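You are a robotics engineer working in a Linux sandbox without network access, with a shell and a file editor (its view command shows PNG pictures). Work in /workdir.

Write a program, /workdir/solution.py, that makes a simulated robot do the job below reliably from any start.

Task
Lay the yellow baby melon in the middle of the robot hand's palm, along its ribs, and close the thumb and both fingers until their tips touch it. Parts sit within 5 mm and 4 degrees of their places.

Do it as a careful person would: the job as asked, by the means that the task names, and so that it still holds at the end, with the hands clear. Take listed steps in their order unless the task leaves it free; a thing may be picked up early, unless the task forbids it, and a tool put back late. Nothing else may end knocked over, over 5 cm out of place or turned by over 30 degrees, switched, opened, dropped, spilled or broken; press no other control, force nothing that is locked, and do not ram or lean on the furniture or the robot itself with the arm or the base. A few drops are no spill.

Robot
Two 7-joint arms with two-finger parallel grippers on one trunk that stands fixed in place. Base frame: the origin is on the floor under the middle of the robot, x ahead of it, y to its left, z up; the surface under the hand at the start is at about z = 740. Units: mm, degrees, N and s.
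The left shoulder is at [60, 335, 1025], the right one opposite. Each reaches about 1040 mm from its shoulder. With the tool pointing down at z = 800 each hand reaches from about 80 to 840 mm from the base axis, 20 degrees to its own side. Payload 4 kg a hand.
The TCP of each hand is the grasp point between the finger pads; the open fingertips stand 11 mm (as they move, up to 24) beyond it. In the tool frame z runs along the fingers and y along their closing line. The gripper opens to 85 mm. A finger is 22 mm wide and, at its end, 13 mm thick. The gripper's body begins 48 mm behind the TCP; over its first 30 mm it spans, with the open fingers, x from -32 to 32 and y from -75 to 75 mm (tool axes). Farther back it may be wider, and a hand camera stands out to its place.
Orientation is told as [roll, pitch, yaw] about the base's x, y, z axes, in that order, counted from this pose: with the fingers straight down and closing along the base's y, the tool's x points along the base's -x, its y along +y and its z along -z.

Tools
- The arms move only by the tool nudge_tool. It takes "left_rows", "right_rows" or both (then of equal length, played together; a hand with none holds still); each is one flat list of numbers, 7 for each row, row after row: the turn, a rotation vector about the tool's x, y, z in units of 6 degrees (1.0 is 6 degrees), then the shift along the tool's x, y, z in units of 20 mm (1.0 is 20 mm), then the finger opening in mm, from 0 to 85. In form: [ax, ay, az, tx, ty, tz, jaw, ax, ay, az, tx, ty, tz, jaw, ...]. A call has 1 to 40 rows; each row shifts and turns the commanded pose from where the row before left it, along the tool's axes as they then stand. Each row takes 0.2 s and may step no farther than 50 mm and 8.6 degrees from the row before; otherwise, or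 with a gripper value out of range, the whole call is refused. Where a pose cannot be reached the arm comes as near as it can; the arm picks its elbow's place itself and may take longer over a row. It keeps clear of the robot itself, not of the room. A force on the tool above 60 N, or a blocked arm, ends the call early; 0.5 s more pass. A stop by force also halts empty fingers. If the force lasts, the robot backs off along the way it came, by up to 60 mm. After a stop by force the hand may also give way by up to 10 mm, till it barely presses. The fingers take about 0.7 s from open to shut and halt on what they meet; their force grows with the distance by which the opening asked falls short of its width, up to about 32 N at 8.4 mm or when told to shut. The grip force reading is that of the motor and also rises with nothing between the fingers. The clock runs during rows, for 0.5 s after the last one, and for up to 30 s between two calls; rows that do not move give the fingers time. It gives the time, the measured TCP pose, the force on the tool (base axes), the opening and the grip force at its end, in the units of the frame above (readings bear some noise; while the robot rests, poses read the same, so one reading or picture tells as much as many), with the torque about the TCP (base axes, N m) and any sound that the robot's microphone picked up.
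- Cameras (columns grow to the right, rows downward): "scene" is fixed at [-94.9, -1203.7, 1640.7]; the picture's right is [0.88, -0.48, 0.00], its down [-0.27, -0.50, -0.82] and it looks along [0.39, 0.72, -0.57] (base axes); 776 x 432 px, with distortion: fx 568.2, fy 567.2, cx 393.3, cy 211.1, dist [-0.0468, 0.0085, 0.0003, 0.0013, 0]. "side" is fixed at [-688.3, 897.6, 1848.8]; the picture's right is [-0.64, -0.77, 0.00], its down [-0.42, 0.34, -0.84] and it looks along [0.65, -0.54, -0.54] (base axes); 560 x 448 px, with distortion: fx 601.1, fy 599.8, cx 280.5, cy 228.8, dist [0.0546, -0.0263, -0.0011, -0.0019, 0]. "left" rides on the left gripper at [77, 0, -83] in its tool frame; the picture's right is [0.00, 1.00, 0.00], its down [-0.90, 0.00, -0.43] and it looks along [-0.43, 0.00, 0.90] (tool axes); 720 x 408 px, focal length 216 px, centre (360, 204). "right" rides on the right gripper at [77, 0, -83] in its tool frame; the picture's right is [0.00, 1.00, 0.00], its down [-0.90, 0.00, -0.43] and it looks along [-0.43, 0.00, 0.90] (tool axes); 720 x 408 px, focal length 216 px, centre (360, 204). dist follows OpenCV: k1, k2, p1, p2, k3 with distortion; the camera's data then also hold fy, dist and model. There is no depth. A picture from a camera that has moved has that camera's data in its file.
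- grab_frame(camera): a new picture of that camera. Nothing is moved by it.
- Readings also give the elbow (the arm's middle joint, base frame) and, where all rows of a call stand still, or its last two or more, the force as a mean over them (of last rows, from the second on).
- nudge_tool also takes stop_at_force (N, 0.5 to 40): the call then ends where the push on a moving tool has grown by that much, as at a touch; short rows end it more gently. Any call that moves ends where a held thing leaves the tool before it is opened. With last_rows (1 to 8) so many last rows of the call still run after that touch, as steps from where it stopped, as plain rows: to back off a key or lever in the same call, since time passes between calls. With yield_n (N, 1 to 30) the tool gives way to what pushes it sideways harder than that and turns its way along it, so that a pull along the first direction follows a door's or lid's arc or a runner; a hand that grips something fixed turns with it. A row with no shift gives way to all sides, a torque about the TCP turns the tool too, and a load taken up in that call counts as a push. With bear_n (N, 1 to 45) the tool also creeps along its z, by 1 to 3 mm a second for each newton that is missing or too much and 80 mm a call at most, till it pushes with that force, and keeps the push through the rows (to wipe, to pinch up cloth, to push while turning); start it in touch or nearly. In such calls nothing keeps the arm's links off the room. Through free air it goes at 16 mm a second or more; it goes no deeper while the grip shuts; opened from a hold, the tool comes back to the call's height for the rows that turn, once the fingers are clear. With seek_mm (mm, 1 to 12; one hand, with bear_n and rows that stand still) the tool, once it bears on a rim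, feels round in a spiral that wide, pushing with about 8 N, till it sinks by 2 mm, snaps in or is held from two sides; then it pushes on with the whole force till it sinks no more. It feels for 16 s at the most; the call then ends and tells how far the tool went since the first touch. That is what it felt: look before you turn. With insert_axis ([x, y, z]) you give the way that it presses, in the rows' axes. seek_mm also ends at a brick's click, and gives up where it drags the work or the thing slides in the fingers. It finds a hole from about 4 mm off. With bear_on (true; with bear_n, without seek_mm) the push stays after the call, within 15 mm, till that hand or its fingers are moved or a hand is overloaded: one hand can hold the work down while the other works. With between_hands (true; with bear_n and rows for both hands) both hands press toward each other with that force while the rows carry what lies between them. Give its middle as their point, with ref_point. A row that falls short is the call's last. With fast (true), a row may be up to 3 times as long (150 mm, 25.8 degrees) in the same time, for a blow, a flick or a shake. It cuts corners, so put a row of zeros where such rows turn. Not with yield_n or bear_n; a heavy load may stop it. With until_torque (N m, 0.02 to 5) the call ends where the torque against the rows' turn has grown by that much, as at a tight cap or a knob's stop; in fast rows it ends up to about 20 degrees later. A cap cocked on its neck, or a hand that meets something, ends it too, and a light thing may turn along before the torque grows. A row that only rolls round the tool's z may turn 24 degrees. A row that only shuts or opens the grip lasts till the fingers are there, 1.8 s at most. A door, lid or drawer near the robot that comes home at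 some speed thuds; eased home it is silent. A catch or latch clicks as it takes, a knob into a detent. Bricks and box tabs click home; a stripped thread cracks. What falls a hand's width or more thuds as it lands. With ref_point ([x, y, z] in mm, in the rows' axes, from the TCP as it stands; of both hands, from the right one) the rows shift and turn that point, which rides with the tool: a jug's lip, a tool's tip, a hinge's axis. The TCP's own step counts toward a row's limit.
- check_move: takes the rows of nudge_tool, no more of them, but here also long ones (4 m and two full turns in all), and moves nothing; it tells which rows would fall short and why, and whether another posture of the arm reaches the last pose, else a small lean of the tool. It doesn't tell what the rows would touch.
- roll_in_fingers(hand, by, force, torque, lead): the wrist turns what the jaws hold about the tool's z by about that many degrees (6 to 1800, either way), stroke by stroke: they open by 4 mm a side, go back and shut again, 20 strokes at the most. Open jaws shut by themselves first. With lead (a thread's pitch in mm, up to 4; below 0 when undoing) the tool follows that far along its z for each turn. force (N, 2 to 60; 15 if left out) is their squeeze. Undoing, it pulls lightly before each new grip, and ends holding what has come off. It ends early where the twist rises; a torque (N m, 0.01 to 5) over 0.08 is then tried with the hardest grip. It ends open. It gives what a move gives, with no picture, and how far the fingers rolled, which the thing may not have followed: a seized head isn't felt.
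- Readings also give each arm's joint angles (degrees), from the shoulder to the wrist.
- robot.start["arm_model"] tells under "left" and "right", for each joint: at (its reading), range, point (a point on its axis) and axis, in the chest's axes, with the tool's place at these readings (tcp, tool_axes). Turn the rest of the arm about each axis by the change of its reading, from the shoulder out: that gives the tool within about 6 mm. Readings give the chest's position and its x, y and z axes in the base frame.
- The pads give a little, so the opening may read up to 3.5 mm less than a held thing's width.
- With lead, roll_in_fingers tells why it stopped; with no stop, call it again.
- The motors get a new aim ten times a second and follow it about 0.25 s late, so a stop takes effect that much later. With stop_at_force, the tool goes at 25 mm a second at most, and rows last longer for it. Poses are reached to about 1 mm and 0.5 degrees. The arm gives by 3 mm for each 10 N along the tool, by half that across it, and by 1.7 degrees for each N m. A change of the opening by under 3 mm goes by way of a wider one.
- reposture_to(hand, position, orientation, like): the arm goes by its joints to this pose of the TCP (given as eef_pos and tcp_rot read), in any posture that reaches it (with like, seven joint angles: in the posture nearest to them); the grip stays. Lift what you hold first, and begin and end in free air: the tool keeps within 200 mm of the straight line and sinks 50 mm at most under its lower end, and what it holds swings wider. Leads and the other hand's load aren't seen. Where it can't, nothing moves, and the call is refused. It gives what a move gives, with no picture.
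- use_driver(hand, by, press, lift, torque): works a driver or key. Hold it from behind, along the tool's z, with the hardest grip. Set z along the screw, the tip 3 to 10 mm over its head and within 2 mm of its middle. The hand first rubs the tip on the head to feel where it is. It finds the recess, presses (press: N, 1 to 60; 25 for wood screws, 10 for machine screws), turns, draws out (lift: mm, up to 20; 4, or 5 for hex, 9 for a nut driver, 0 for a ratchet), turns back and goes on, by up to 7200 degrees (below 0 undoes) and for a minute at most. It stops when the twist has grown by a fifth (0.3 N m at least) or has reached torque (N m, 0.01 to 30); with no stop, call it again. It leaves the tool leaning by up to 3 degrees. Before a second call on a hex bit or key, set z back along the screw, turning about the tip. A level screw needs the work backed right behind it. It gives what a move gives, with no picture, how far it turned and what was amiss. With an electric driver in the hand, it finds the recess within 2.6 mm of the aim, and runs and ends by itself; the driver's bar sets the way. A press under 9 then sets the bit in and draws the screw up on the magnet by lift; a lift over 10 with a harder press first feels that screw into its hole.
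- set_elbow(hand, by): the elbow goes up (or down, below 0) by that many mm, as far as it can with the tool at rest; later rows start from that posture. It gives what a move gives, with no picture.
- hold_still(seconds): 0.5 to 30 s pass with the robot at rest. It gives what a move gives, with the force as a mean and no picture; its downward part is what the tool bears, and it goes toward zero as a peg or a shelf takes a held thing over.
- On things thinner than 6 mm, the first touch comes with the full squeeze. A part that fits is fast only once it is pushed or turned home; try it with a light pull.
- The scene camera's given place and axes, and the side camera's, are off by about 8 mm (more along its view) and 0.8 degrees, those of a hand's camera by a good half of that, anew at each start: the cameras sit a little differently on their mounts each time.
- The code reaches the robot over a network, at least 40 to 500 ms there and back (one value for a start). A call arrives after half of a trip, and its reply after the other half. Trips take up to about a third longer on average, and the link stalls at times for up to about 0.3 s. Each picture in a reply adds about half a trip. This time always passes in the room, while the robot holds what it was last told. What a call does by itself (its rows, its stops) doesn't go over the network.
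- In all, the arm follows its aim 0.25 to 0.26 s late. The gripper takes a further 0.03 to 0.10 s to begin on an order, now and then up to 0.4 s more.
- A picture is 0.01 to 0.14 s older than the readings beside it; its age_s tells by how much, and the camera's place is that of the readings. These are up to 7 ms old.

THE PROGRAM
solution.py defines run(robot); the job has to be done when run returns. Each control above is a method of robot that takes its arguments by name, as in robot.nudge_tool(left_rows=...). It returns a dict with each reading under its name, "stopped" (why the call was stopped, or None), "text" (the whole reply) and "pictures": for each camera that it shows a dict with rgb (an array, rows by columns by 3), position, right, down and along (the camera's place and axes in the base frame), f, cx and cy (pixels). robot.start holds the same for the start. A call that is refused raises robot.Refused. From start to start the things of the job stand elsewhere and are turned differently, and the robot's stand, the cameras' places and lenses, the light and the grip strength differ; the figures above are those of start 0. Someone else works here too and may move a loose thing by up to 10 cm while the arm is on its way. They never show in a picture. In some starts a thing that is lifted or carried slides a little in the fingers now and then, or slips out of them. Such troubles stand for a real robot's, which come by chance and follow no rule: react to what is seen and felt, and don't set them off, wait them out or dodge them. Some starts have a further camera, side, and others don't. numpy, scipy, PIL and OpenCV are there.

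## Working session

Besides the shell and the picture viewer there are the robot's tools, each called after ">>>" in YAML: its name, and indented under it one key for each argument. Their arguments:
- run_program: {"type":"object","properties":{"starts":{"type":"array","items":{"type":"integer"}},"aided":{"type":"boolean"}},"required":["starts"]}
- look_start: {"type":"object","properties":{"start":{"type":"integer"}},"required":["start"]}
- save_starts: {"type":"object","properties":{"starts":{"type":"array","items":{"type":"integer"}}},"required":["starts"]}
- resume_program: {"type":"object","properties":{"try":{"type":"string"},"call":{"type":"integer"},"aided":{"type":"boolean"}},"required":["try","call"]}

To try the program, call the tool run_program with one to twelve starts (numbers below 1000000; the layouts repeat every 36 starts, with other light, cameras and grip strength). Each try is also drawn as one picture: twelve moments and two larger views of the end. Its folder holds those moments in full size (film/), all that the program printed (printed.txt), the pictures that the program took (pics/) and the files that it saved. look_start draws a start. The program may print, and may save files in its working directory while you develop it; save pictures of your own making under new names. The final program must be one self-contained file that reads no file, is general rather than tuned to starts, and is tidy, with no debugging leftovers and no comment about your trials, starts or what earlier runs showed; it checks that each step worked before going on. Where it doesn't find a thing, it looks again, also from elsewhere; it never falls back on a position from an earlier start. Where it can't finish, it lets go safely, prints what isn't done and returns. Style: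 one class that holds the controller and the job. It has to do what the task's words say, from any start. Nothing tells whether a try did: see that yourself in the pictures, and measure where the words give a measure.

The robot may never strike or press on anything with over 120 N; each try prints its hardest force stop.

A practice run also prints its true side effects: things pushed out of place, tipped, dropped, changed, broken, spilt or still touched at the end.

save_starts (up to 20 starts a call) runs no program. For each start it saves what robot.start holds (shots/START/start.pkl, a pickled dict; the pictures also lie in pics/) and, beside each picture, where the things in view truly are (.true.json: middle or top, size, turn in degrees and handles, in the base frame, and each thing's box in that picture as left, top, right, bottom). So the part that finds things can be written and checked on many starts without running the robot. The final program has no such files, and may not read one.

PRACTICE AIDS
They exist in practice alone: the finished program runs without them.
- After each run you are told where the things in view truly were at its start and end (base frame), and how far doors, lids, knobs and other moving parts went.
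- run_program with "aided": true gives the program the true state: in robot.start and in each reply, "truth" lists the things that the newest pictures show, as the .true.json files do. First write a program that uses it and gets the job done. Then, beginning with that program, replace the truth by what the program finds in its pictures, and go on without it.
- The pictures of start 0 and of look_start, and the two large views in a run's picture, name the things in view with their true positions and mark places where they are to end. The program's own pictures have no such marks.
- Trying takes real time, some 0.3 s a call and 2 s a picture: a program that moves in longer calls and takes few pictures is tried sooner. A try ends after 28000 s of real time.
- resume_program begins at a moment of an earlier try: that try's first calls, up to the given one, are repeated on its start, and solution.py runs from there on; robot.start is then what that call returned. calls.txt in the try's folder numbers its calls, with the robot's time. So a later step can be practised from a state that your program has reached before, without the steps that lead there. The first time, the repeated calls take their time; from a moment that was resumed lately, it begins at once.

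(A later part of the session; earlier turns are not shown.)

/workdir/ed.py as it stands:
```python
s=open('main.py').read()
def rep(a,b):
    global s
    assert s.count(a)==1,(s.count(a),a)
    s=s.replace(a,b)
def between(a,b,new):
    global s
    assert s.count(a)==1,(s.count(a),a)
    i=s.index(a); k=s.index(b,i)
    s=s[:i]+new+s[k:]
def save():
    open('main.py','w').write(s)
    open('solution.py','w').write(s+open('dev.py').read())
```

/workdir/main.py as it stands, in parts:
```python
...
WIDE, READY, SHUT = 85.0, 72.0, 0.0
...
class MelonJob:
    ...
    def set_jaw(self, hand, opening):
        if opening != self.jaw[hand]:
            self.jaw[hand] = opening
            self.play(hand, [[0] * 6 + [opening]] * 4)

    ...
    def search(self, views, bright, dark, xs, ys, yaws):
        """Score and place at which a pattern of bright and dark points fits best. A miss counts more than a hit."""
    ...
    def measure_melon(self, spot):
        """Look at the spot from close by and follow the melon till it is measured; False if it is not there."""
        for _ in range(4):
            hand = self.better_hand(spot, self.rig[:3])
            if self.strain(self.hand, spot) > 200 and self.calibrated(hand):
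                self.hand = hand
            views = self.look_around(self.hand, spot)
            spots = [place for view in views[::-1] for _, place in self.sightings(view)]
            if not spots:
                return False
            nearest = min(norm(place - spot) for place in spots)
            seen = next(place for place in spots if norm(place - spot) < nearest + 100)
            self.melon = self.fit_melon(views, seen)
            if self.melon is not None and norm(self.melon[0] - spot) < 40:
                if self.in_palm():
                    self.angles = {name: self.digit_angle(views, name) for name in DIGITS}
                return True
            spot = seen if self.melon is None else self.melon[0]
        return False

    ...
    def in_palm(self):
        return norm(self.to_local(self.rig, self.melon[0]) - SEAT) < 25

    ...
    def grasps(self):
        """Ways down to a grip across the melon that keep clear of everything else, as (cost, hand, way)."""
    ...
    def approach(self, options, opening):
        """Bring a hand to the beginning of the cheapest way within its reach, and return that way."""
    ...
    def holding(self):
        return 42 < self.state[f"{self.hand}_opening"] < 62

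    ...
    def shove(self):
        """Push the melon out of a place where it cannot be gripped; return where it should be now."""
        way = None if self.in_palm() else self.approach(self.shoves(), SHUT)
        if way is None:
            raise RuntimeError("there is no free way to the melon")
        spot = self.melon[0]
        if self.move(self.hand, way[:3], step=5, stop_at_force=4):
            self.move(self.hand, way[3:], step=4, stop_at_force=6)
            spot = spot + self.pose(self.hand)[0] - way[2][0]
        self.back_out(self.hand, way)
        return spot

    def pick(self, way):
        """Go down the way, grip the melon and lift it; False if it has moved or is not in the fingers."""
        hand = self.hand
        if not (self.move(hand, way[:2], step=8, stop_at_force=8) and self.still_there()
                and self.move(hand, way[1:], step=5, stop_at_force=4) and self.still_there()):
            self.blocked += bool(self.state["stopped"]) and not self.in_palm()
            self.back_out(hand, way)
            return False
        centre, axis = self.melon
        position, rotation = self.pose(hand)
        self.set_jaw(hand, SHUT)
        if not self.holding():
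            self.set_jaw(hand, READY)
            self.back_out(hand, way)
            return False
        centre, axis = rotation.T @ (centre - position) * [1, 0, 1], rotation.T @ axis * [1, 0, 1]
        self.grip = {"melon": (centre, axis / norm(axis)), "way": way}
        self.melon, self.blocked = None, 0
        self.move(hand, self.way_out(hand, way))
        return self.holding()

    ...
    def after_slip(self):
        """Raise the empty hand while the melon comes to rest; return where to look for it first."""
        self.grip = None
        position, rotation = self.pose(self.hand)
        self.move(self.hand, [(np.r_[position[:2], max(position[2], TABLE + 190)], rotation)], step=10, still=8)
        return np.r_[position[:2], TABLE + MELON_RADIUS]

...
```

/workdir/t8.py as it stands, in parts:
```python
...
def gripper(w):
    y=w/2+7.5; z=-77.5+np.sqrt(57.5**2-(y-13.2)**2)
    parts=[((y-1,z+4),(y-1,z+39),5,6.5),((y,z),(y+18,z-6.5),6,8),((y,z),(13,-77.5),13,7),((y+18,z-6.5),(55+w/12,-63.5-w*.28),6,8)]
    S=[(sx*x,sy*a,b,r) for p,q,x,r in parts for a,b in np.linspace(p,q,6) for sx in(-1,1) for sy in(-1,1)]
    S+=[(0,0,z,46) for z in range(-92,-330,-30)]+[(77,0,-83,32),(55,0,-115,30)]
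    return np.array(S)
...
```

```bash
cd /workdir && ls runs/019_start113 runs/019_start113/pics | head -60; head -c 2500 runs/019_start113/calls.txt; echo; grep -il "left the tool\|thud" runs/019_*/calls.txt runs/019_*/printed.txt
```

```text
runs/019_start113:
calls.txt
film
film.png
pics
printed.txt
solution.py

runs/019_start113/pics:
000_left.json
000_left.png
000_right.json
000_right.png
000_scene.json
000_scene.png
000_side.json
000_side.png
006_left.json
006_left.png
015_right.json
015_right.png
022_left.json
022_left.png
026_left.json
026_left.png
030_left.json
030_left.png
033_left.json
033_left.png
037_left.json
037_left.png
041_left.json
041_left.png
048_left.json
048_left.png
051_left.json
051_left.png
059_left.json
059_left.png
063_left.json
063_left.png
066_left.json
066_left.png
073_left.json
073_left.png
075_left.json
075_left.png
092_left.json
092_left.png
095_left.json
095_left.png
099_left.json
099_left.png
184_left.json
184_left.png
187_left.json
187_left.png
191_left.json
191_left.png
1 1.1 s nudge_tool
2 9.2 s reposture_to
3 9.5 s check_move
4 12.8 s nudge_tool
5 13.1 s grab_frame
6 13.6 s check_move
7 16.9 s nudge_tool
8 17.9 s nudge_tool
9 25.7 s reposture_to
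10 26.1 s check_move
11 29.4 s nudge_tool
12 29.7 s grab_frame
13 30.2 s check_move
14 33.6 s nudge_tool
15 50.5 s check_move
16 55.3 s nudge_tool
17 55.6 s grab_frame
18 56.1 s check_move
19 59.8 s nudge_tool
20 60.1 s grab_frame
21 60.5 s check_move
22 64.2 s nudge_tool
23 64.5 s grab_frame
24 66.2 s check_move
25 68.8 s nudge_tool
26 69.1 s grab_frame
27 69.6 s check_move
28 73.2 s nudge_tool
29 73.6 s grab_frame
30 74.1 s check_move
31 77.7 s nudge_tool
32 78.0 s grab_frame
33 82.8 s nudge_tool
34 83.1 s check_move
35 89.1 s nudge_tool
36 90.4 s nudge_tool
37 90.7 s grab_frame
38 95.6 s nudge_tool
39 95.9 s grab_frame
40 98.2 s nudge_tool
41 100.7 s nudge_tool
42 102.3 s nudge_tool
43 104.7 s nudge_tool
44 105.0 s check_move
45 106.8 s nudge_tool
46 107.2 s grab_frame
47 107.7 s check_move
48 111.3 s nudge_tool
49 111.6 s grab_frame
50 112.1 s check_move
51 115.8 s nudge_tool
52 116.1 s grab_frame
53 120.8 s nudge_tool
54 121.2 s check_move
55 127.2 s nudge_tool
56 128.5 s nudge_tool
57 128.8 s grab_frame
58 133.7 s nudge_tool
59 134.0 s grab_frame
60 136.3 s nudge_tool
61 138.0 s nudge_tool
62 138.7 s check_move
63 144.7 s nudge_tool
64 145.8 s nudge_tool
65 147.0 s nudge_tool
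66 153.1 s nudge_tool
67 154.9 s nudge_tool
68 157.8 s nudge_tool
69 159.6 s nudge_tool
70 159.9 s check_move
71 161.9 s nudge_tool
72 162.3 s grab_frame
73 162.8 s check_move
74 166.4 s nudge_tool
75 166.7 s grab_frame
76 167.2 s check_move
77 170.8 s nudge_tool
78 171.2 s grab_frame
79 174.2 s nudge_tool
80 174.6 s check_move
81 179.8 s nudge_tool
82 180.8 s nudge_tool
83 189.3 s nudge_tool
84 191.2 s nudge_tool
85 193.1 s nudge_tool
86 195.0 s nudge_tool
87 196.9 s nudge_tool
88 198.7 s nudge_tool
89 200.5 s nudge_tool
90 202.4 s nudge_tool
91 204.2 s nudge_tool
92 206.0 s nudge_tool
93 207.6 s hold_still
94 209.9 s nudge_tool
95 210.2 s check_move
96 215.1 s nudge_tool
97 217.6 s nudge_tool
98 218.1 s check_move
99 220.9 s nudge_tool
100 222.0 s nudge_tool
101 230.5 s nudge_tool
102 232.3 s nudge_tool
103 234.1 s nudge_tool
104 235.9 s nudge_tool
105 237.8 s nudge_tool
106 239.6 s nudge_tool
107 241.4 s nudge_tool
108 243.2 s nudge_tool
109 245.1 s nudge_tool
110 246.9 s nudge_tool
111 248.5 s hold_still
112 250.3 s nudge_tool
113 251.9 s hold_still
114 254.2 s nudge_tool
115 254.6 s check_move
11
```

View /workdir/runs/019_start113/film.png

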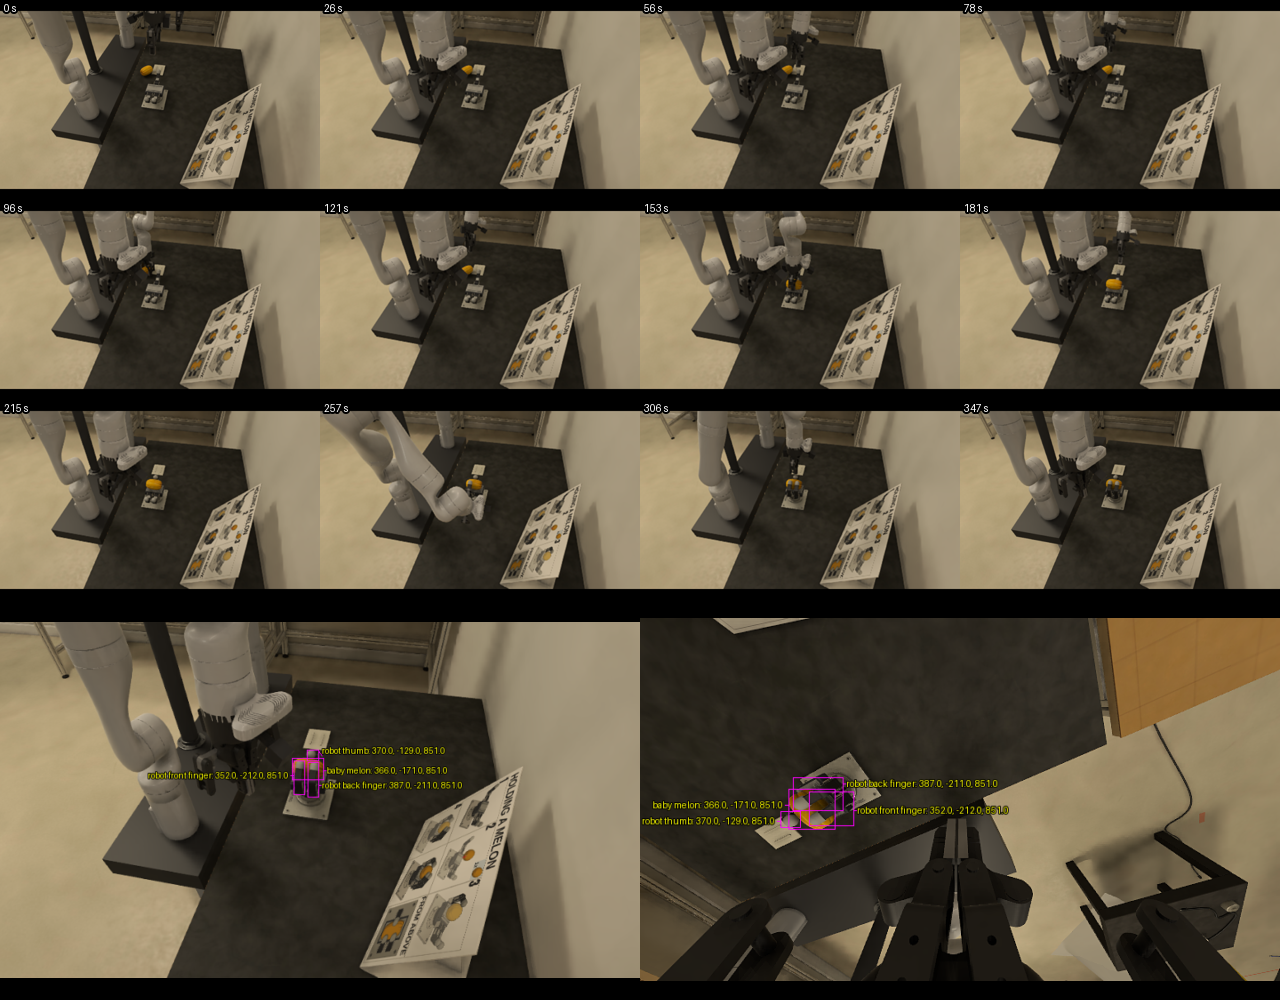

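```bash
cd /workdir && cat > o13.py <<'E'
import glob,re,numpy as np
R={(370,-120):[0,2,3,12,14,24,27],(370,-70):[1,7,21],(370,-170):[4,5,16,33],(370,-220):[13],(370,-20):[19],(420,-70):[11,32],(420,-120):[15,17,23,25],(420,-170):[22,26,28],(420,-20):[18,30,31],(470,-220):[6,8],(470,-70):[9,10,20],(470,-170):[29],(470,-120):[34,35]}
C={l:np.array(c) for c,ls in R.items() for l in ls}
rows=[]
for d in sorted(glob.glob('runs/01[2-8]_start*')):
    try: L=open(d+'/log.txt').read().splitlines()
    except: continue
    s=int(d.split('start')[1]); pos=None; out=[]
    for l in L:
        m=re.search(r'\(\[([-\d., ]+)\], ([-\d.]+), (\d+), \[([-\d., ]+)\]\)$',l)
        if m: pos=np.array(eval(m.group(1))); yaw=float(m.group(2))
        if l.startswith('measure_melon') and pos is not None:
            k=re.findall(r'array\(\[([^\]]+)\]\), ([-\d.]+)?',l)
            if len(k)>1:
                loc=np.array(eval(k[1][0]))
                if loc[2]>100:
                    t=pos[:2]-C[s%36]; e=loc[:2]-t; ey=(float(k[0][1])-yaw+90)%180-90
                    rows.append([*t,*e,ey]); out.append('t%s e%s %.1f'%(t,np.round(e,1),ey))
    print(d[5:],' | '.join(out))
r=np.array(rows); print(r.mean(0).round(2),r.std(0).round(2),abs(r).max(0))
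E
python o13.py
```

```text
012_start38 t[0. 0.] e[0.4 0.3] -0.7 | t[1. 1.] e[0.4 0.6] -0.7
012_start41 t[0. 1.] e[-0.2 -0.3] -0.5 | t[0. 2.] e[-0.1 -0.5] -0.7
012_start43 
012_start44 t[0. 0.] e[0.7 0.4] -1.0 | t[0. 1.] e[1.1 0.6] -0.8
012_start49 
012_start51 t[0. 1.] e[0.5 0. ] 0.6 | t[0. 1.] e[0.4 0.2] 0.5
012_start57 t[ 1. -1.] e[ 0.3 -0.2] -1.4 | t[ 1. -1.] e[0.  0.3] -0.8
012_start60 t[ 1. -1.] e[0.4 0.1] 0.1 | t[1. 0.] e[0.7 0.8] 0.7
012_start63 t[ 1. -2.] e[0.3 0.4] -0.4 | t[1. 1.] e[0.3 0. ] -0.2
012_start66 t[ 1. -1.] e[ 0.8 -0.1] -0.1 | t[1. 0.] e[ 0.4 -0.1] 0.2
012_start67 t[ 1. -1.] e[0.8 0. ] 0.9 | t[1. 1.] e[ 0.9 -0.6] 0.3
012_start70 t[-2.  0.] e[0.5 0.3] -0.9 | t[-2.  0.] e[ 0.5 -0.5] -1.6
013_start37 t[-1.  0.] e[ 0.9 -0.4] -0.6 | t[-1. -1.] e[0.7 0.4] -0.5
013_start39 t[-1. -1.] e[2.  2.1] -1.2 | t[-1. -1.] e[2.1 2.2] -1.1 | t[-1. -1.] e[2.  2.2] -1.2 | t[-1. -1.] e[2.  2.1] -1.3 | t[-1. -1.] e[2.  2.2] -1.4
013_start41 t[0. 0.] e[-0.3  0.3] -0.3 | t[-1.  1.] e[0.6 0.2] -0.5
013_start43 t[1. 1.] e[0.3 0. ] 0.8 | t[1. 1.] e[ 0.4 -0.4] -0.2
013_start45 t[-2. -2.] e[ 0.  -0.4] 1.4 | t[ 0. -2.] e[1.1 0.4] -0.3 | t[ 0. -1.] e[1.  0.2] -0.6
013_start46 t[2. 1.] e[-0.4  0.1] -0.3 | t[2. 1.] e[-0.1  0.3] -1.2
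013_start47 t[-1.  0.] e[ 0.8 -0.4] -0.9 | t[-1.  0.] e[ 1.1 -0.4] -2.1
013_start48 t[ 1. -2.] e[0.  0.7] 0.2 | t[ 1. -1.] e[0.2 0.4] -0.1
013_start49 
013_start50 t[-1. -1.] e[0.4 0.3] -1.0 | t[-1. -1.] e[ 0.3 -0.2] -1.7
013_start52 t[-1.  0.] e[0.7 0.4] 1.0 | t[-1.  0.] e[0.6 0.1] 0.9
013_start53 t[-1.  1.] e[1.2 0.5] 0.0 | t[-1. -1.] e[1.4 0.9] 0.0
014_start39 t[ 0. -2.] e[-0.2  0.4] -1.0 | t[0. 0.] e[-0.   0.6] -1.1
014_start49 t[1. 0.] e[0.1 0.2] 0.9 | t[1. 0.] e[0.1 0.3] 1.2
014_start54 t[0. 0.] e[ 0.7 -0.1] -0.3 | t[0. 1.] e[ 0.9 -0.4] -0.4
014_start56 t[-1.  1.] e[0.2 0.5] -0.1 | t[-1.  1.] e[0.2 0.7] -0.4
014_start58 t[-2.  0.] e[0.6 0.4] -1.1 | t[-2.  0.] e[0.4 0.2] -0.5
014_start59 t[1. 0.] e[-0.1  0. ] -1.6 | t[1. 0.] e[ 0.  -0.5] -1.2
014_start61 t[ 2. -1.] e[-0.4  0. ] -0.1 | t[2. 0.] e[-0.4 -0.4] 0.4
014_start62 t[ 0. -1.] e[ 0.9 -0.2] 0.4 | t[0. 0.] e[ 0.8 -0.5] 1.4
014_start64 t[0. 1.] e[-0.4  0.4] -0.1 | t[-1.  1.] e[0.6 0. ] 0.7
014_start65 t[-1.  0.] e[ 1.  -0.1] 0.4 | t[-1.  0.] e[ 0.9 -0.1] 0.9
014_start68 t[ 4. -1.] e[0.  0.9] 0.1 | t[ 1. -1.] e[0.2 0.5] 0.4 | t[ 1. -1.] e[0.2 0.4] -0.3
014_start69 t[-1. -1.] e[ 0.1 -0.2] -0.6 | t[-1.  0.] e[0.1 0.1] -1.3
015_start0 t[ 0. -1.] e[0.1 0.3] 0.1
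015_start1 t[-2.  1.] e[-0.3  0.2] -1.0
015_start11 t[-2. -1.] e[0.5 0.8] -0.7
015_start20 
015_start3 t[ 0. -1.] e[0.2 0. ] -0.8
015_start9 
016_start105 t[1. 1.] e[ 1.2 -0.5] 0.1 | t[1. 1.] e[ 1.3 -0.5] -0.2
016_start106 t[ 0. -1.] e[0.4 0.4] 0.4 | t[ 0. -1.] e[ 0.2 -0.5] -0.5
016_start78 t[-1.  0.] e[0.9 0.1] -0.5 | t[-1. -1.] e[0.9 0.6] -0.2
016_start81 t[ 1. -1.] e[ 0.3 -0.1] -0.6 | t[ 1. -1.] e[0.1 0.2] 0.0
016_start82 t[-1. -1.] e[ 0.5 -0.1] -0.1 | t[-1. -1.] e[0.6 0.1] 0.5
016_start83 t[-1.  1.] e[ 1.1 -0.1] -0.7 | t[-1.  1.] e[1.  0.1] -0.5
016_start85 t[0. 0.] e[0. 0.] -0.3 | t[0. 0.] e[-0.   0.1] -0.3
016_start87 t[-1.  0.] e[ 0.7 -0.2] 1.2 | t[-1.  0.] e[ 0.7 -0.5] 1.6
016_start90 t[0. 0.] e[ 0.6 -0. ] -0.6 | t[ 0. -1.] e[0.5 0.2] -0.5
016_start91 t[-1.  0.] e[-0.1 -0. ] 0.9 | t[-1.  0.] e[-0.7  0.7] -1.2
016_start96 t[0. 1.] e[ 0.1 -0.3] 0.6 | t[0. 1.] e[ 0.1 -0.2] -0.8
016_start97 t[ 1. -1.] e[0.1 0.2] -0.3 | t[ 1. -1.] e[0.1 0.4] 0.5
017_start81 
017_start82 
017_start83 
017_start87 
017_start90 
017_start97 
018_start78 t[-3.  0.] e[ 0.8 -0.1] -0.9 | t[-3. -1.] e[ 0.8 -0.3] -1.3
018_start85 t[1. 1.] e[-0.2  0.1] -0.3 | t[1. 0.] e[-0.3  0.7] 0.4
018_start91 t[-1. -1.] e[ 0.  -0.3] 1.0 | t[-1. -1.] e[-0.9  1.5] -1.7
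[-0.13 -0.19  0.46  0.21 -0.27] [1.16 0.9  0.57 0.58 0.78] [4.  2.  2.1 2.2 2.1]
```

```bash
cd /workdir && python - <<'E'
from ed import *
rep('''            self.blocked += bool(self.state["stopped"]) and not self.in_palm()
''','''            print("Something stopped the gripper." if self.state["stopped"] else "The melon is not where it was.")
            self.blocked += bool(self.state["stopped"]) and not self.in_palm()
''')
rep('''        if not self.holding():
            self.set_jaw(hand, READY)
''','''        if not self.holding():
            print("The grip missed the melon.")
            self.set_jaw(hand, READY)
''')
rep('''return where to look for it first."""
        self.grip = None
''','''return where to look for it first."""
        print("The melon slipped out of the fingers.")
        self.grip = None
''')
rep('''            spot = self.melon[0]
            way = self.approach(self.grasps(), READY)
''','''            if self.in_palm():
                print("The melon does not lie right in the palm yet.")
            spot = self.melon[0]
            way = self.approach(self.grasps(), READY)
''')
save()
E
awk 'length>120{print FILENAME": "FNR": "length}' main.py; cp main.py solution.py; cp main.py main_v5.py; python -c "import solution"; md5sum solution.py
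```

```text
af64e85b14d595f12ec28b43fd0fbaff  solution.py
```

>>> run_program:
  starts: [120,121,122,123,124,125,126,127,128,129,130,131]

```text
start 120: the program ran to its end; ended at 290 s after 140 calls; force stops 0; side effects: none; picture: runs/020_start120/film.png
truly, at the start (base frame, mm): baby melon middle [489.0, 31.0, 767.0], turned -162.0 degrees; robot back finger middle [388.0, -200.0, 826.0], turned to -0.0 degrees (shut 0.0, open 96.0); robot front finger middle [353.0, -200.0, 826.0], turned to -0.0 degrees (shut 0.0, open 96.0); robot thumb middle [370.0, -40.0, 826.0], turned to -0.0 degrees (shut 0.0, open 96.0); melon rest middle [340.0, 130.0, 744.0], turned -90.0 degrees; leaflet middle [598.0, -474.0, 873.0], turned -93.0 degrees
truly, at the end (base frame, mm): baby melon middle [369.0, -121.0, 851.0], turned 180.0 degrees; leaflet middle [598.0, -474.0, 873.0], turned -93.0 degrees; robot front finger middle [353.0, -161.0, 851.0], turned to 80.6 degrees (shut 0.0, open 96.0); robot back finger middle [388.0, -161.0, 851.0], turned to 80.7 degrees (shut 0.0, open 96.0)
truly, parts that move: robot back finger turns from 0 (shut) to 96 (open) degrees: -0 at the start, -0 to 80.9 on the way, 80.7 at the end; robot front finger turns from 0 (shut) to 96 (open) degrees: -0 at the start, -0 to 80.8 on the way, 80.6 at the end; robot thumb turns from 0 (shut) to 96 (open) degrees: -0 at the start, -0 to 81.3 on the way, 81 at the end
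The melon lies in the palm, and the thumb and both fingers touch it.

start 121: the program ran to its end; ended at 306 s after 166 calls; force stops 0; side effects: none; picture: runs/020_start121/film.png
truly, at the start (base frame, mm): baby melon middle [381.0, -76.0, 767.0], turned -179.0 degrees; leaflet middle [636.0, -401.0, 873.0], turned -94.0 degrees; robot back finger middle [387.0, -300.0, 826.0], turned to -0.0 degrees (shut 0.0, open 96.0); robot thumb middle [370.0, -140.0, 826.0], turned to -0.0 degrees (shut 0.0, open 96.0); robot front finger middle [352.0, -300.0, 826.0], turned to -0.0 degrees (shut 0.0, open 96.0); melon rest middle [340.0, 30.0, 744.0], turned -90.0 degrees
truly, at the end (base frame, mm): baby melon middle [371.0, -220.0, 851.0], turned -179.0 degrees; robot front finger middle [352.0, -261.0, 851.0], turned to 81.1 degrees (shut 0.0, open 96.0); robot back finger middle [387.0, -261.0, 851.0], turned to 81.0 degrees (shut 0.0, open 96.0); robot thumb middle [370.0, -179.0, 851.0], turned to 80.5 degrees (shut 0.0, open 96.0); leaflet middle [636.0, -401.0, 873.0], turned -94.0 degrees
truly, parts that move: robot back finger turns from 0 (shut) to 96 (open) degrees: -0 at the start, -0 to 81.2 on the way, 81 at the end; robot thumb turns from 0 (shut) to 96 (open) degrees: -0 at the start, -0 to 80.8 on the way, 80.5 at the end; robot front finger turns from 0 (shut) to 96 (open) degrees: -0 at the start, -0 to 81.2 on the way, 81.1 at the end
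The melon is not where it was.
The melon lies in the palm, and the thumb and both fingers touch it.

start 122: the program ran to its end; ended at 263 s after 132 calls; force stops 0; side effects: none; picture: runs/020_start122/film.png
truly, at the start (base frame, mm): baby melon middle [447.0, 114.0, 767.0], turned 165.0 degrees; robot back finger middle [387.0, -200.0, 826.0], turned to -0.0 degrees (shut 0.0, open 96.0); robot front finger middle [352.0, -200.0, 826.0], turned to -0.0 degrees (shut 0.0, open 96.0); robot thumb middle [370.0, -40.0, 826.0], turned to -0.0 degrees (shut 0.0, open 96.0); leaflet middle [740.0, -370.0, 873.0], turned -94.0 degrees; melon rest middle [340.0, 130.0, 744.0], turned -90.0 degrees
truly, at the end (base frame, mm): baby melon middle [370.0, -122.0, 851.0], turned -180.0 degrees; robot front finger middle [352.0, -162.0, 851.0], turned to 80.1 degrees (shut 0.0, open 96.0); robot back finger middle [387.0, -162.0, 851.0], turned to 80.1 degrees (shut 0.0, open 96.0)
truly, parts that move: robot back finger turns from 0 (shut) to 96 (open) degrees: -0 at the start, -0 to 80.2 on the way, 80.1 at the end; robot front finger turns from 0 (shut) to 96 (open) degrees: -0 at the start, -0 to 80.2 on the way, 80.1 at the end; robot thumb turns from 0 (shut) to 96 (open) degrees: -0 at the start, -0 to 81.7 on the way, 81.5 at the end
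The melon lies in the palm, and the thumb and both fingers touch it.

start 123: the program ran to its end; ended at 308 s after 161 calls; force stops 0; side effects: none; picture: runs/020_start123/film.png
truly, at the start (base frame, mm): baby melon middle [306.0, 176.0, 767.0], turned -17.0 degrees; robot back finger middle [437.0, -200.0, 826.0], turned to -0.0 degrees (shut 0.0, open 96.0); robot front finger middle [402.0, -200.0, 826.0], turned to -0.0 degrees (shut 0.0, open 96.0); robot thumb middle [420.0, -40.0, 826.0], turned to -0.0 degrees (shut 0.0, open 96.0); melon rest middle [390.0, 130.0, 744.0], turned -90.0 degrees
truly, at the end (base frame, mm): baby melon middle [418.0, -120.0, 850.0], turned 180.0 degrees; robot front finger middle [402.0, -162.0, 851.0], turned to 80.2 degrees (shut 0.0, open 96.0); robot back finger middle [437.0, -161.0, 851.0], turned to 81.0 degrees (shut 0.0, open 96.0)
truly, parts that move: robot back finger turns from 0 (shut) to 96 (open) degrees: -0 at the start, -0 to 81.1 on the way, 81 at the end; robot front finger turns from 0 (shut) to 96 (open) degrees: -0 at the start, -0 to 80.3 on the way, 80.2 at the end; robot thumb turns from 0 (shut) to 96 (open) degrees: -0 at the start, -0 to 81.3 on the way, 80.9 at the end
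The melon is not where it was.
The melon lies in the palm, and the thumb and both fingers touch it.

start 124: the program ran to its end; ended at 264 s after 132 calls; force stops 0; side effects: none; picture: runs/020_start124/film.png
truly, at the start (base frame, mm): baby melon middle [455.0, 34.0, 767.0], turned -65.0 degrees; robot back finger middle [387.0, -250.0, 826.0], turned to -0.0 degrees (shut 0.0, open 96.0); robot front finger middle [352.0, -250.0, 826.0], turned to -0.0 degrees (shut 0.0, open 96.0); robot thumb middle [370.0, -90.0, 826.0], turned to -0.0 degrees (shut 0.0, open 96.0); leaflet middle [603.0, -345.0, 873.0], turned -81.0 degrees; melon rest middle [340.0, 80.0, 744.0], turned -90.0 degrees
truly, at the end (base frame, mm): baby melon middle [371.0, -170.0, 851.0], turned -180.0 degrees; robot front finger middle [352.0, -211.0, 851.0], turned to 81.1 degrees (shut 0.0, open 96.0); robot back finger middle [387.0, -211.0, 851.0], turned to 80.6 degrees (shut 0.0, open 96.0); leaflet middle [603.0, -345.0, 873.0], turned -81.0 degrees; robot thumb middle [370.0, -129.0, 851.0], turned to 80.7 degrees (shut 0.0, open 96.0)
truly, parts that move: robot back finger turns from 0 (shut) to 96 (open) degrees: -0 at the start, -0 to 80.9 on the way, 80.6 at the end; robot front finger turns from 0 (shut) to 96 (open) degrees: -0 at the start, -0 to 81.3 on the way, 81.1 at the end; robot thumb turns from 0 (shut) to 96 (open) degrees: -0 at the start, -0 to 80.8 on the way, 80.7 at the end
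The melon lies in the palm, and the thumb and both fingers touch it.

start 125: the program ran to its end; ended at 312 s after 137 calls; force stops 0; side effects: none; picture: runs/020_start125/film.png
truly, at the start (base frame, mm): baby melon middle [487.0, 218.0, 767.0], turned -29.0 degrees; robot back finger middle [438.0, -200.0, 826.0], turned to -0.0 degrees (shut 0.0, open 96.0); robot front finger middle [403.0, -200.0, 826.0], turned to -0.0 degrees (shut 0.0, open 96.0); robot thumb middle [420.0, -40.0, 826.0], turned to -0.0 degrees (shut 0.0, open 96.0); leaflet middle [633.0, -382.0, 873.0], turned -97.0 degrees; melon rest middle [361.0, 123.0, 744.0], turned -63.0 degrees
truly, at the end (base frame, mm): baby melon middle [420.0, -120.0, 851.0], turned 0.0 degrees; robot front finger middle [403.0, -161.0, 851.0], turned to 80.9 degrees (shut 0.0, open 96.0); leaflet middle [633.0, -382.0, 873.0], turned -97.0 degrees; robot back finger middle [438.0, -161.0, 851.0], turned to 81.0 degrees (shut 0.0, open 96.0)
truly, parts that move: robot back finger turns from 0 (shut) to 96 (open) degrees: -0 at the start, -0 to 81.2 on the way, 81 at the end; robot front finger turns from 0 (shut) to 96 (open) degrees: -0 at the start, -0 to 81 on the way, 80.9 at the end; robot thumb turns from 0 (shut) to 96 (open) degrees: -0 at the start, -0 to 81.3 on the way, 80.9 at the end
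The melon lies in the palm, and the thumb and both fingers touch it.

start 126: the program ran to its end; ended at 335 s after 147 calls; force stops 0; side effects: none; picture: runs/020_start126/film.png
truly, at the start (base frame, mm): baby melon middle [336.0, 135.0, 767.0], turned -95.0 degrees; robot back finger middle [437.0, -100.0, 826.0], turned to -0.0 degrees (shut 0.0, open 96.0); robot front finger middle [402.0, -100.0, 826.0], turned to -0.0 degrees (shut 0.0, open 96.0); robot thumb middle [420.0, 60.0, 826.0], turned to -0.0 degrees (shut 0.0, open 96.0); melon rest middle [390.0, 230.0, 744.0], turned -90.0 degrees; leaflet middle [749.0, -284.0, 873.0], turned -108.0 degrees
truly, at the end (base frame, mm): baby melon middle [420.0, -20.0, 851.0], turned -179.0 degrees; melon rest middle [390.0, 230.0, 744.0], turned -90.0 degrees
truly, parts that move: robot back finger turns from 0 (shut) to 96 (open) degrees: -0 at the start, -0 to 81.5 on the way, 81.1 at the end; robot front finger turns from 0 (shut) to 96 (open) degrees: -0 at the start, -0 to 81 on the way, 80.8 at the end; robot thumb turns from 0 (shut) to 96 (open) degrees: -0 at the start, -0 to 81.1 on the way, 80.6 at the end
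The melon lies in the palm, and the thumb and both fingers touch it.

start 127: the program ran to its end; ended at 365 s after 186 calls; force stops 0; side effects: none; picture: runs/020_start127/film.png
truly, at the start (base frame, mm): baby melon middle [332.0, 118.0, 767.0], turned -2.0 degrees; robot back finger middle [387.0, -100.0, 826.0], turned to -0.0 degrees (shut 0.0, open 96.0); robot front finger middle [352.0, -100.0, 826.0], turned to -0.0 degrees (shut 0.0, open 96.0); robot thumb middle [370.0, 60.0, 826.0], turned to -0.0 degrees (shut 0.0, open 96.0); melon rest middle [340.0, 230.0, 744.0], turned -90.0 degrees; leaflet middle [617.0, -357.0, 873.0], turned -93.0 degrees
truly, at the end (base frame, mm): baby melon middle [369.0, -20.0, 851.0], turned 179.0 degrees; leaflet middle [617.0, -357.0, 873.0], turned -93.0 degrees; melon rest middle [340.0, 230.0, 744.0], turned -90.0 degrees
truly, parts that move: robot back finger turns from 0 (shut) to 96 (open) degrees: -0 at the start, -0 to 80.9 on the way, 80.8 at the end; robot front finger turns from 0 (shut) to 96 (open) degrees: -0 at the start, -0 to 80.9 on the way, 80.7 at the end; robot thumb turns from 0 (shut) to 96 (open) degrees: -0 at the start, -0 to 81.1 on the way, 80.8 at the end
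The melon is not where it was.
The melon does not lie right in the palm yet.
The melon lies in the palm, and the thumb and both fingers touch it.

start 128: the program ran to its end; ended at 272 s after 137 calls; force stops 0; side effects: none; picture: runs/020_start128/film.png
truly, at the start (base frame, mm): baby melon middle [554.0, 270.0, 767.0], turned 1.0 degrees; robot front finger middle [452.0, -150.0, 826.0], turned to -0.0 degrees (shut 0.0, open 96.0); robot back finger middle [487.0, -150.0, 826.0], turned to -0.0 degrees (shut 0.0, open 96.0); robot thumb middle [470.0, 10.0, 826.0], turned to -0.0 degrees (shut 0.0, open 96.0); melon rest middle [440.0, 180.0, 744.0], turned -90.0 degrees
truly, at the end (base frame, mm): baby melon middle [468.0, -69.0, 851.0], turned -1.0 degrees
truly, parts that move: robot front finger turns from 0 (shut) to 96 (open) degrees: -0 at the start, -0 to 81.1 on the way, 81.1 at the end; robot back finger turns from 0 (shut) to 96 (open) degrees: -0 at the start, -0 to 81.8 on the way, 81.7 at the end; robot thumb turns from 0 (shut) to 96 (open) degrees: -0 at the start, -0 to 80.5 on the way, 80.2 at the end
The melon lies in the palm, and the thumb and both fingers touch it.

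start 129: the program ran to its end; ended at 330 s after 140 calls; force stops 0; side effects: none; picture: runs/020_start129/film.png
truly, at the start (base frame, mm): baby melon middle [274.0, 214.0, 767.0], turned -122.0 degrees; robot back finger middle [387.0, -150.0, 826.0], turned to -0.0 degrees (shut 0.0, open 96.0); robot thumb middle [370.0, 10.0, 826.0], turned to -0.0 degrees (shut 0.0, open 96.0); robot front finger middle [352.0, -150.0, 826.0], turned to -0.0 degrees (shut 0.0, open 96.0); melon rest middle [340.0, 180.0, 744.0], turned -90.0 degrees; leaflet middle [639.0, -389.0, 873.0], turned -96.0 degrees
truly, at the end (base frame, mm): baby melon middle [370.0, -71.0, 851.0], turned -180.0 degrees; leaflet middle [639.0, -389.0, 873.0], turned -96.0 degrees; robot front finger middle [352.0, -112.0, 851.0], turned to 80.2 degrees (shut 0.0, open 96.0); robot back finger middle [387.0, -112.0, 851.0], turned to 80.1 degrees (shut 0.0, open 96.0)
truly, parts that move: robot back finger turns from 0 (shut) to 96 (open) degrees: -0 at the start, -0 to 80.5 on the way, 80.1 at the end; robot thumb turns from 0 (shut) to 96 (open) degrees: -0 at the start, -0 to 81.5 on the way, 81.5 at the end; robot front finger turns from 0 (shut) to 96 (open) degrees: -0 at the start, -0 to 80.4 on the way, 80.2 at the end
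The melon lies in the palm, and the thumb and both fingers touch it.

start 130: the program ran to its end; ended at 296 s after 144 calls; force stops 0; side effects: none; picture: runs/020_start130/film.png
truly, at the start (base frame, mm): baby melon middle [480.0, 174.0, 767.0], turned 52.0 degrees; robot thumb middle [420.0, -90.0, 826.0], turned to -0.0 degrees (shut 0.0, open 96.0); robot back finger middle [437.0, -250.0, 826.0], turned to -0.0 degrees (shut 0.0, open 96.0); robot front finger middle [402.0, -250.0, 826.0], turned to -0.0 degrees (shut 0.0, open 96.0); melon rest middle [390.0, 80.0, 744.0], turned -90.0 degrees; leaflet middle [639.0, -422.0, 873.0], turned -69.0 degrees
truly, at the end (base frame, mm): baby melon middle [420.0, -171.0, 851.0], turned 1.0 degrees; robot front finger middle [402.0, -212.0, 851.0], turned to 80.3 degrees (shut 0.0, open 96.0); robot back finger middle [437.0, -211.0, 851.0], turned to 80.9 degrees (shut 0.0, open 96.0); leaflet middle [639.0, -422.0, 873.0], turned -69.0 degrees; robot thumb middle [420.0, -129.0, 851.0], turned to 81.1 degrees (shut 0.0, open 96.0)
truly, parts that move: robot thumb turns from 0 (shut) to 96 (open) degrees: -0 at the start, -0 to 81.5 on the way, 81.1 at the end; robot back finger turns from 0 (shut) to 96 (open) degrees: -0 at the start, -0 to 81 on the way, 80.9 at the end; robot front finger turns from 0 (shut) to 96 (open) degrees: -0 at the start, -0 to 80.4 on the way, 80.3 at the end
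The melon lies in the palm, and the thumb and both fingers touch it.

start 131: the program ran to its end; ended at 271 s after 132 calls; force stops 0; side effects: none; picture: runs/020_start131/film.png
truly, at the start (base frame, mm): baby melon middle [408.0, 260.0, 767.0], turned 140.0 degrees; robot thumb middle [420.0, -40.0, 826.0], turned to -0.0 degrees (shut 0.0, open 96.0); robot back finger middle [437.0, -200.0, 826.0], turned to -0.0 degrees (shut 0.0, open 96.0); robot front finger middle [402.0, -200.0, 826.0], turned to -0.0 degrees (shut 0.0, open 96.0); melon rest middle [390.0, 130.0, 744.0], turned -90.0 degrees
truly, at the end (base frame, mm): baby melon middle [421.0, -121.0, 851.0], turned 180.0 degrees; robot front finger middle [402.0, -161.0, 851.0], turned to 80.7 degrees (shut 0.0, open 96.0); robot back finger middle [437.0, -162.0, 851.0], turned to 80.3 degrees (shut 0.0, open 96.0); leaflet middle [689.0, -456.0, 873.0], turned -87.0 degrees
truly, parts that move: robot thumb turns from 0 (shut) to 96 (open) degrees: -0 at the start, -0 to 81.3 on the way, 81.1 at the end; robot back finger turns from 0 (shut) to 96 (open) degrees: -0 at the start, -0 to 80.4 on the way, 80.3 at the end; robot front finger turns from 0 (shut) to 96 (open) degrees: -0 at the start, -0 to 80.8 on the way, 80.7 at the end
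The melon lies in the palm, and the thumb and both fingers touch it.
```

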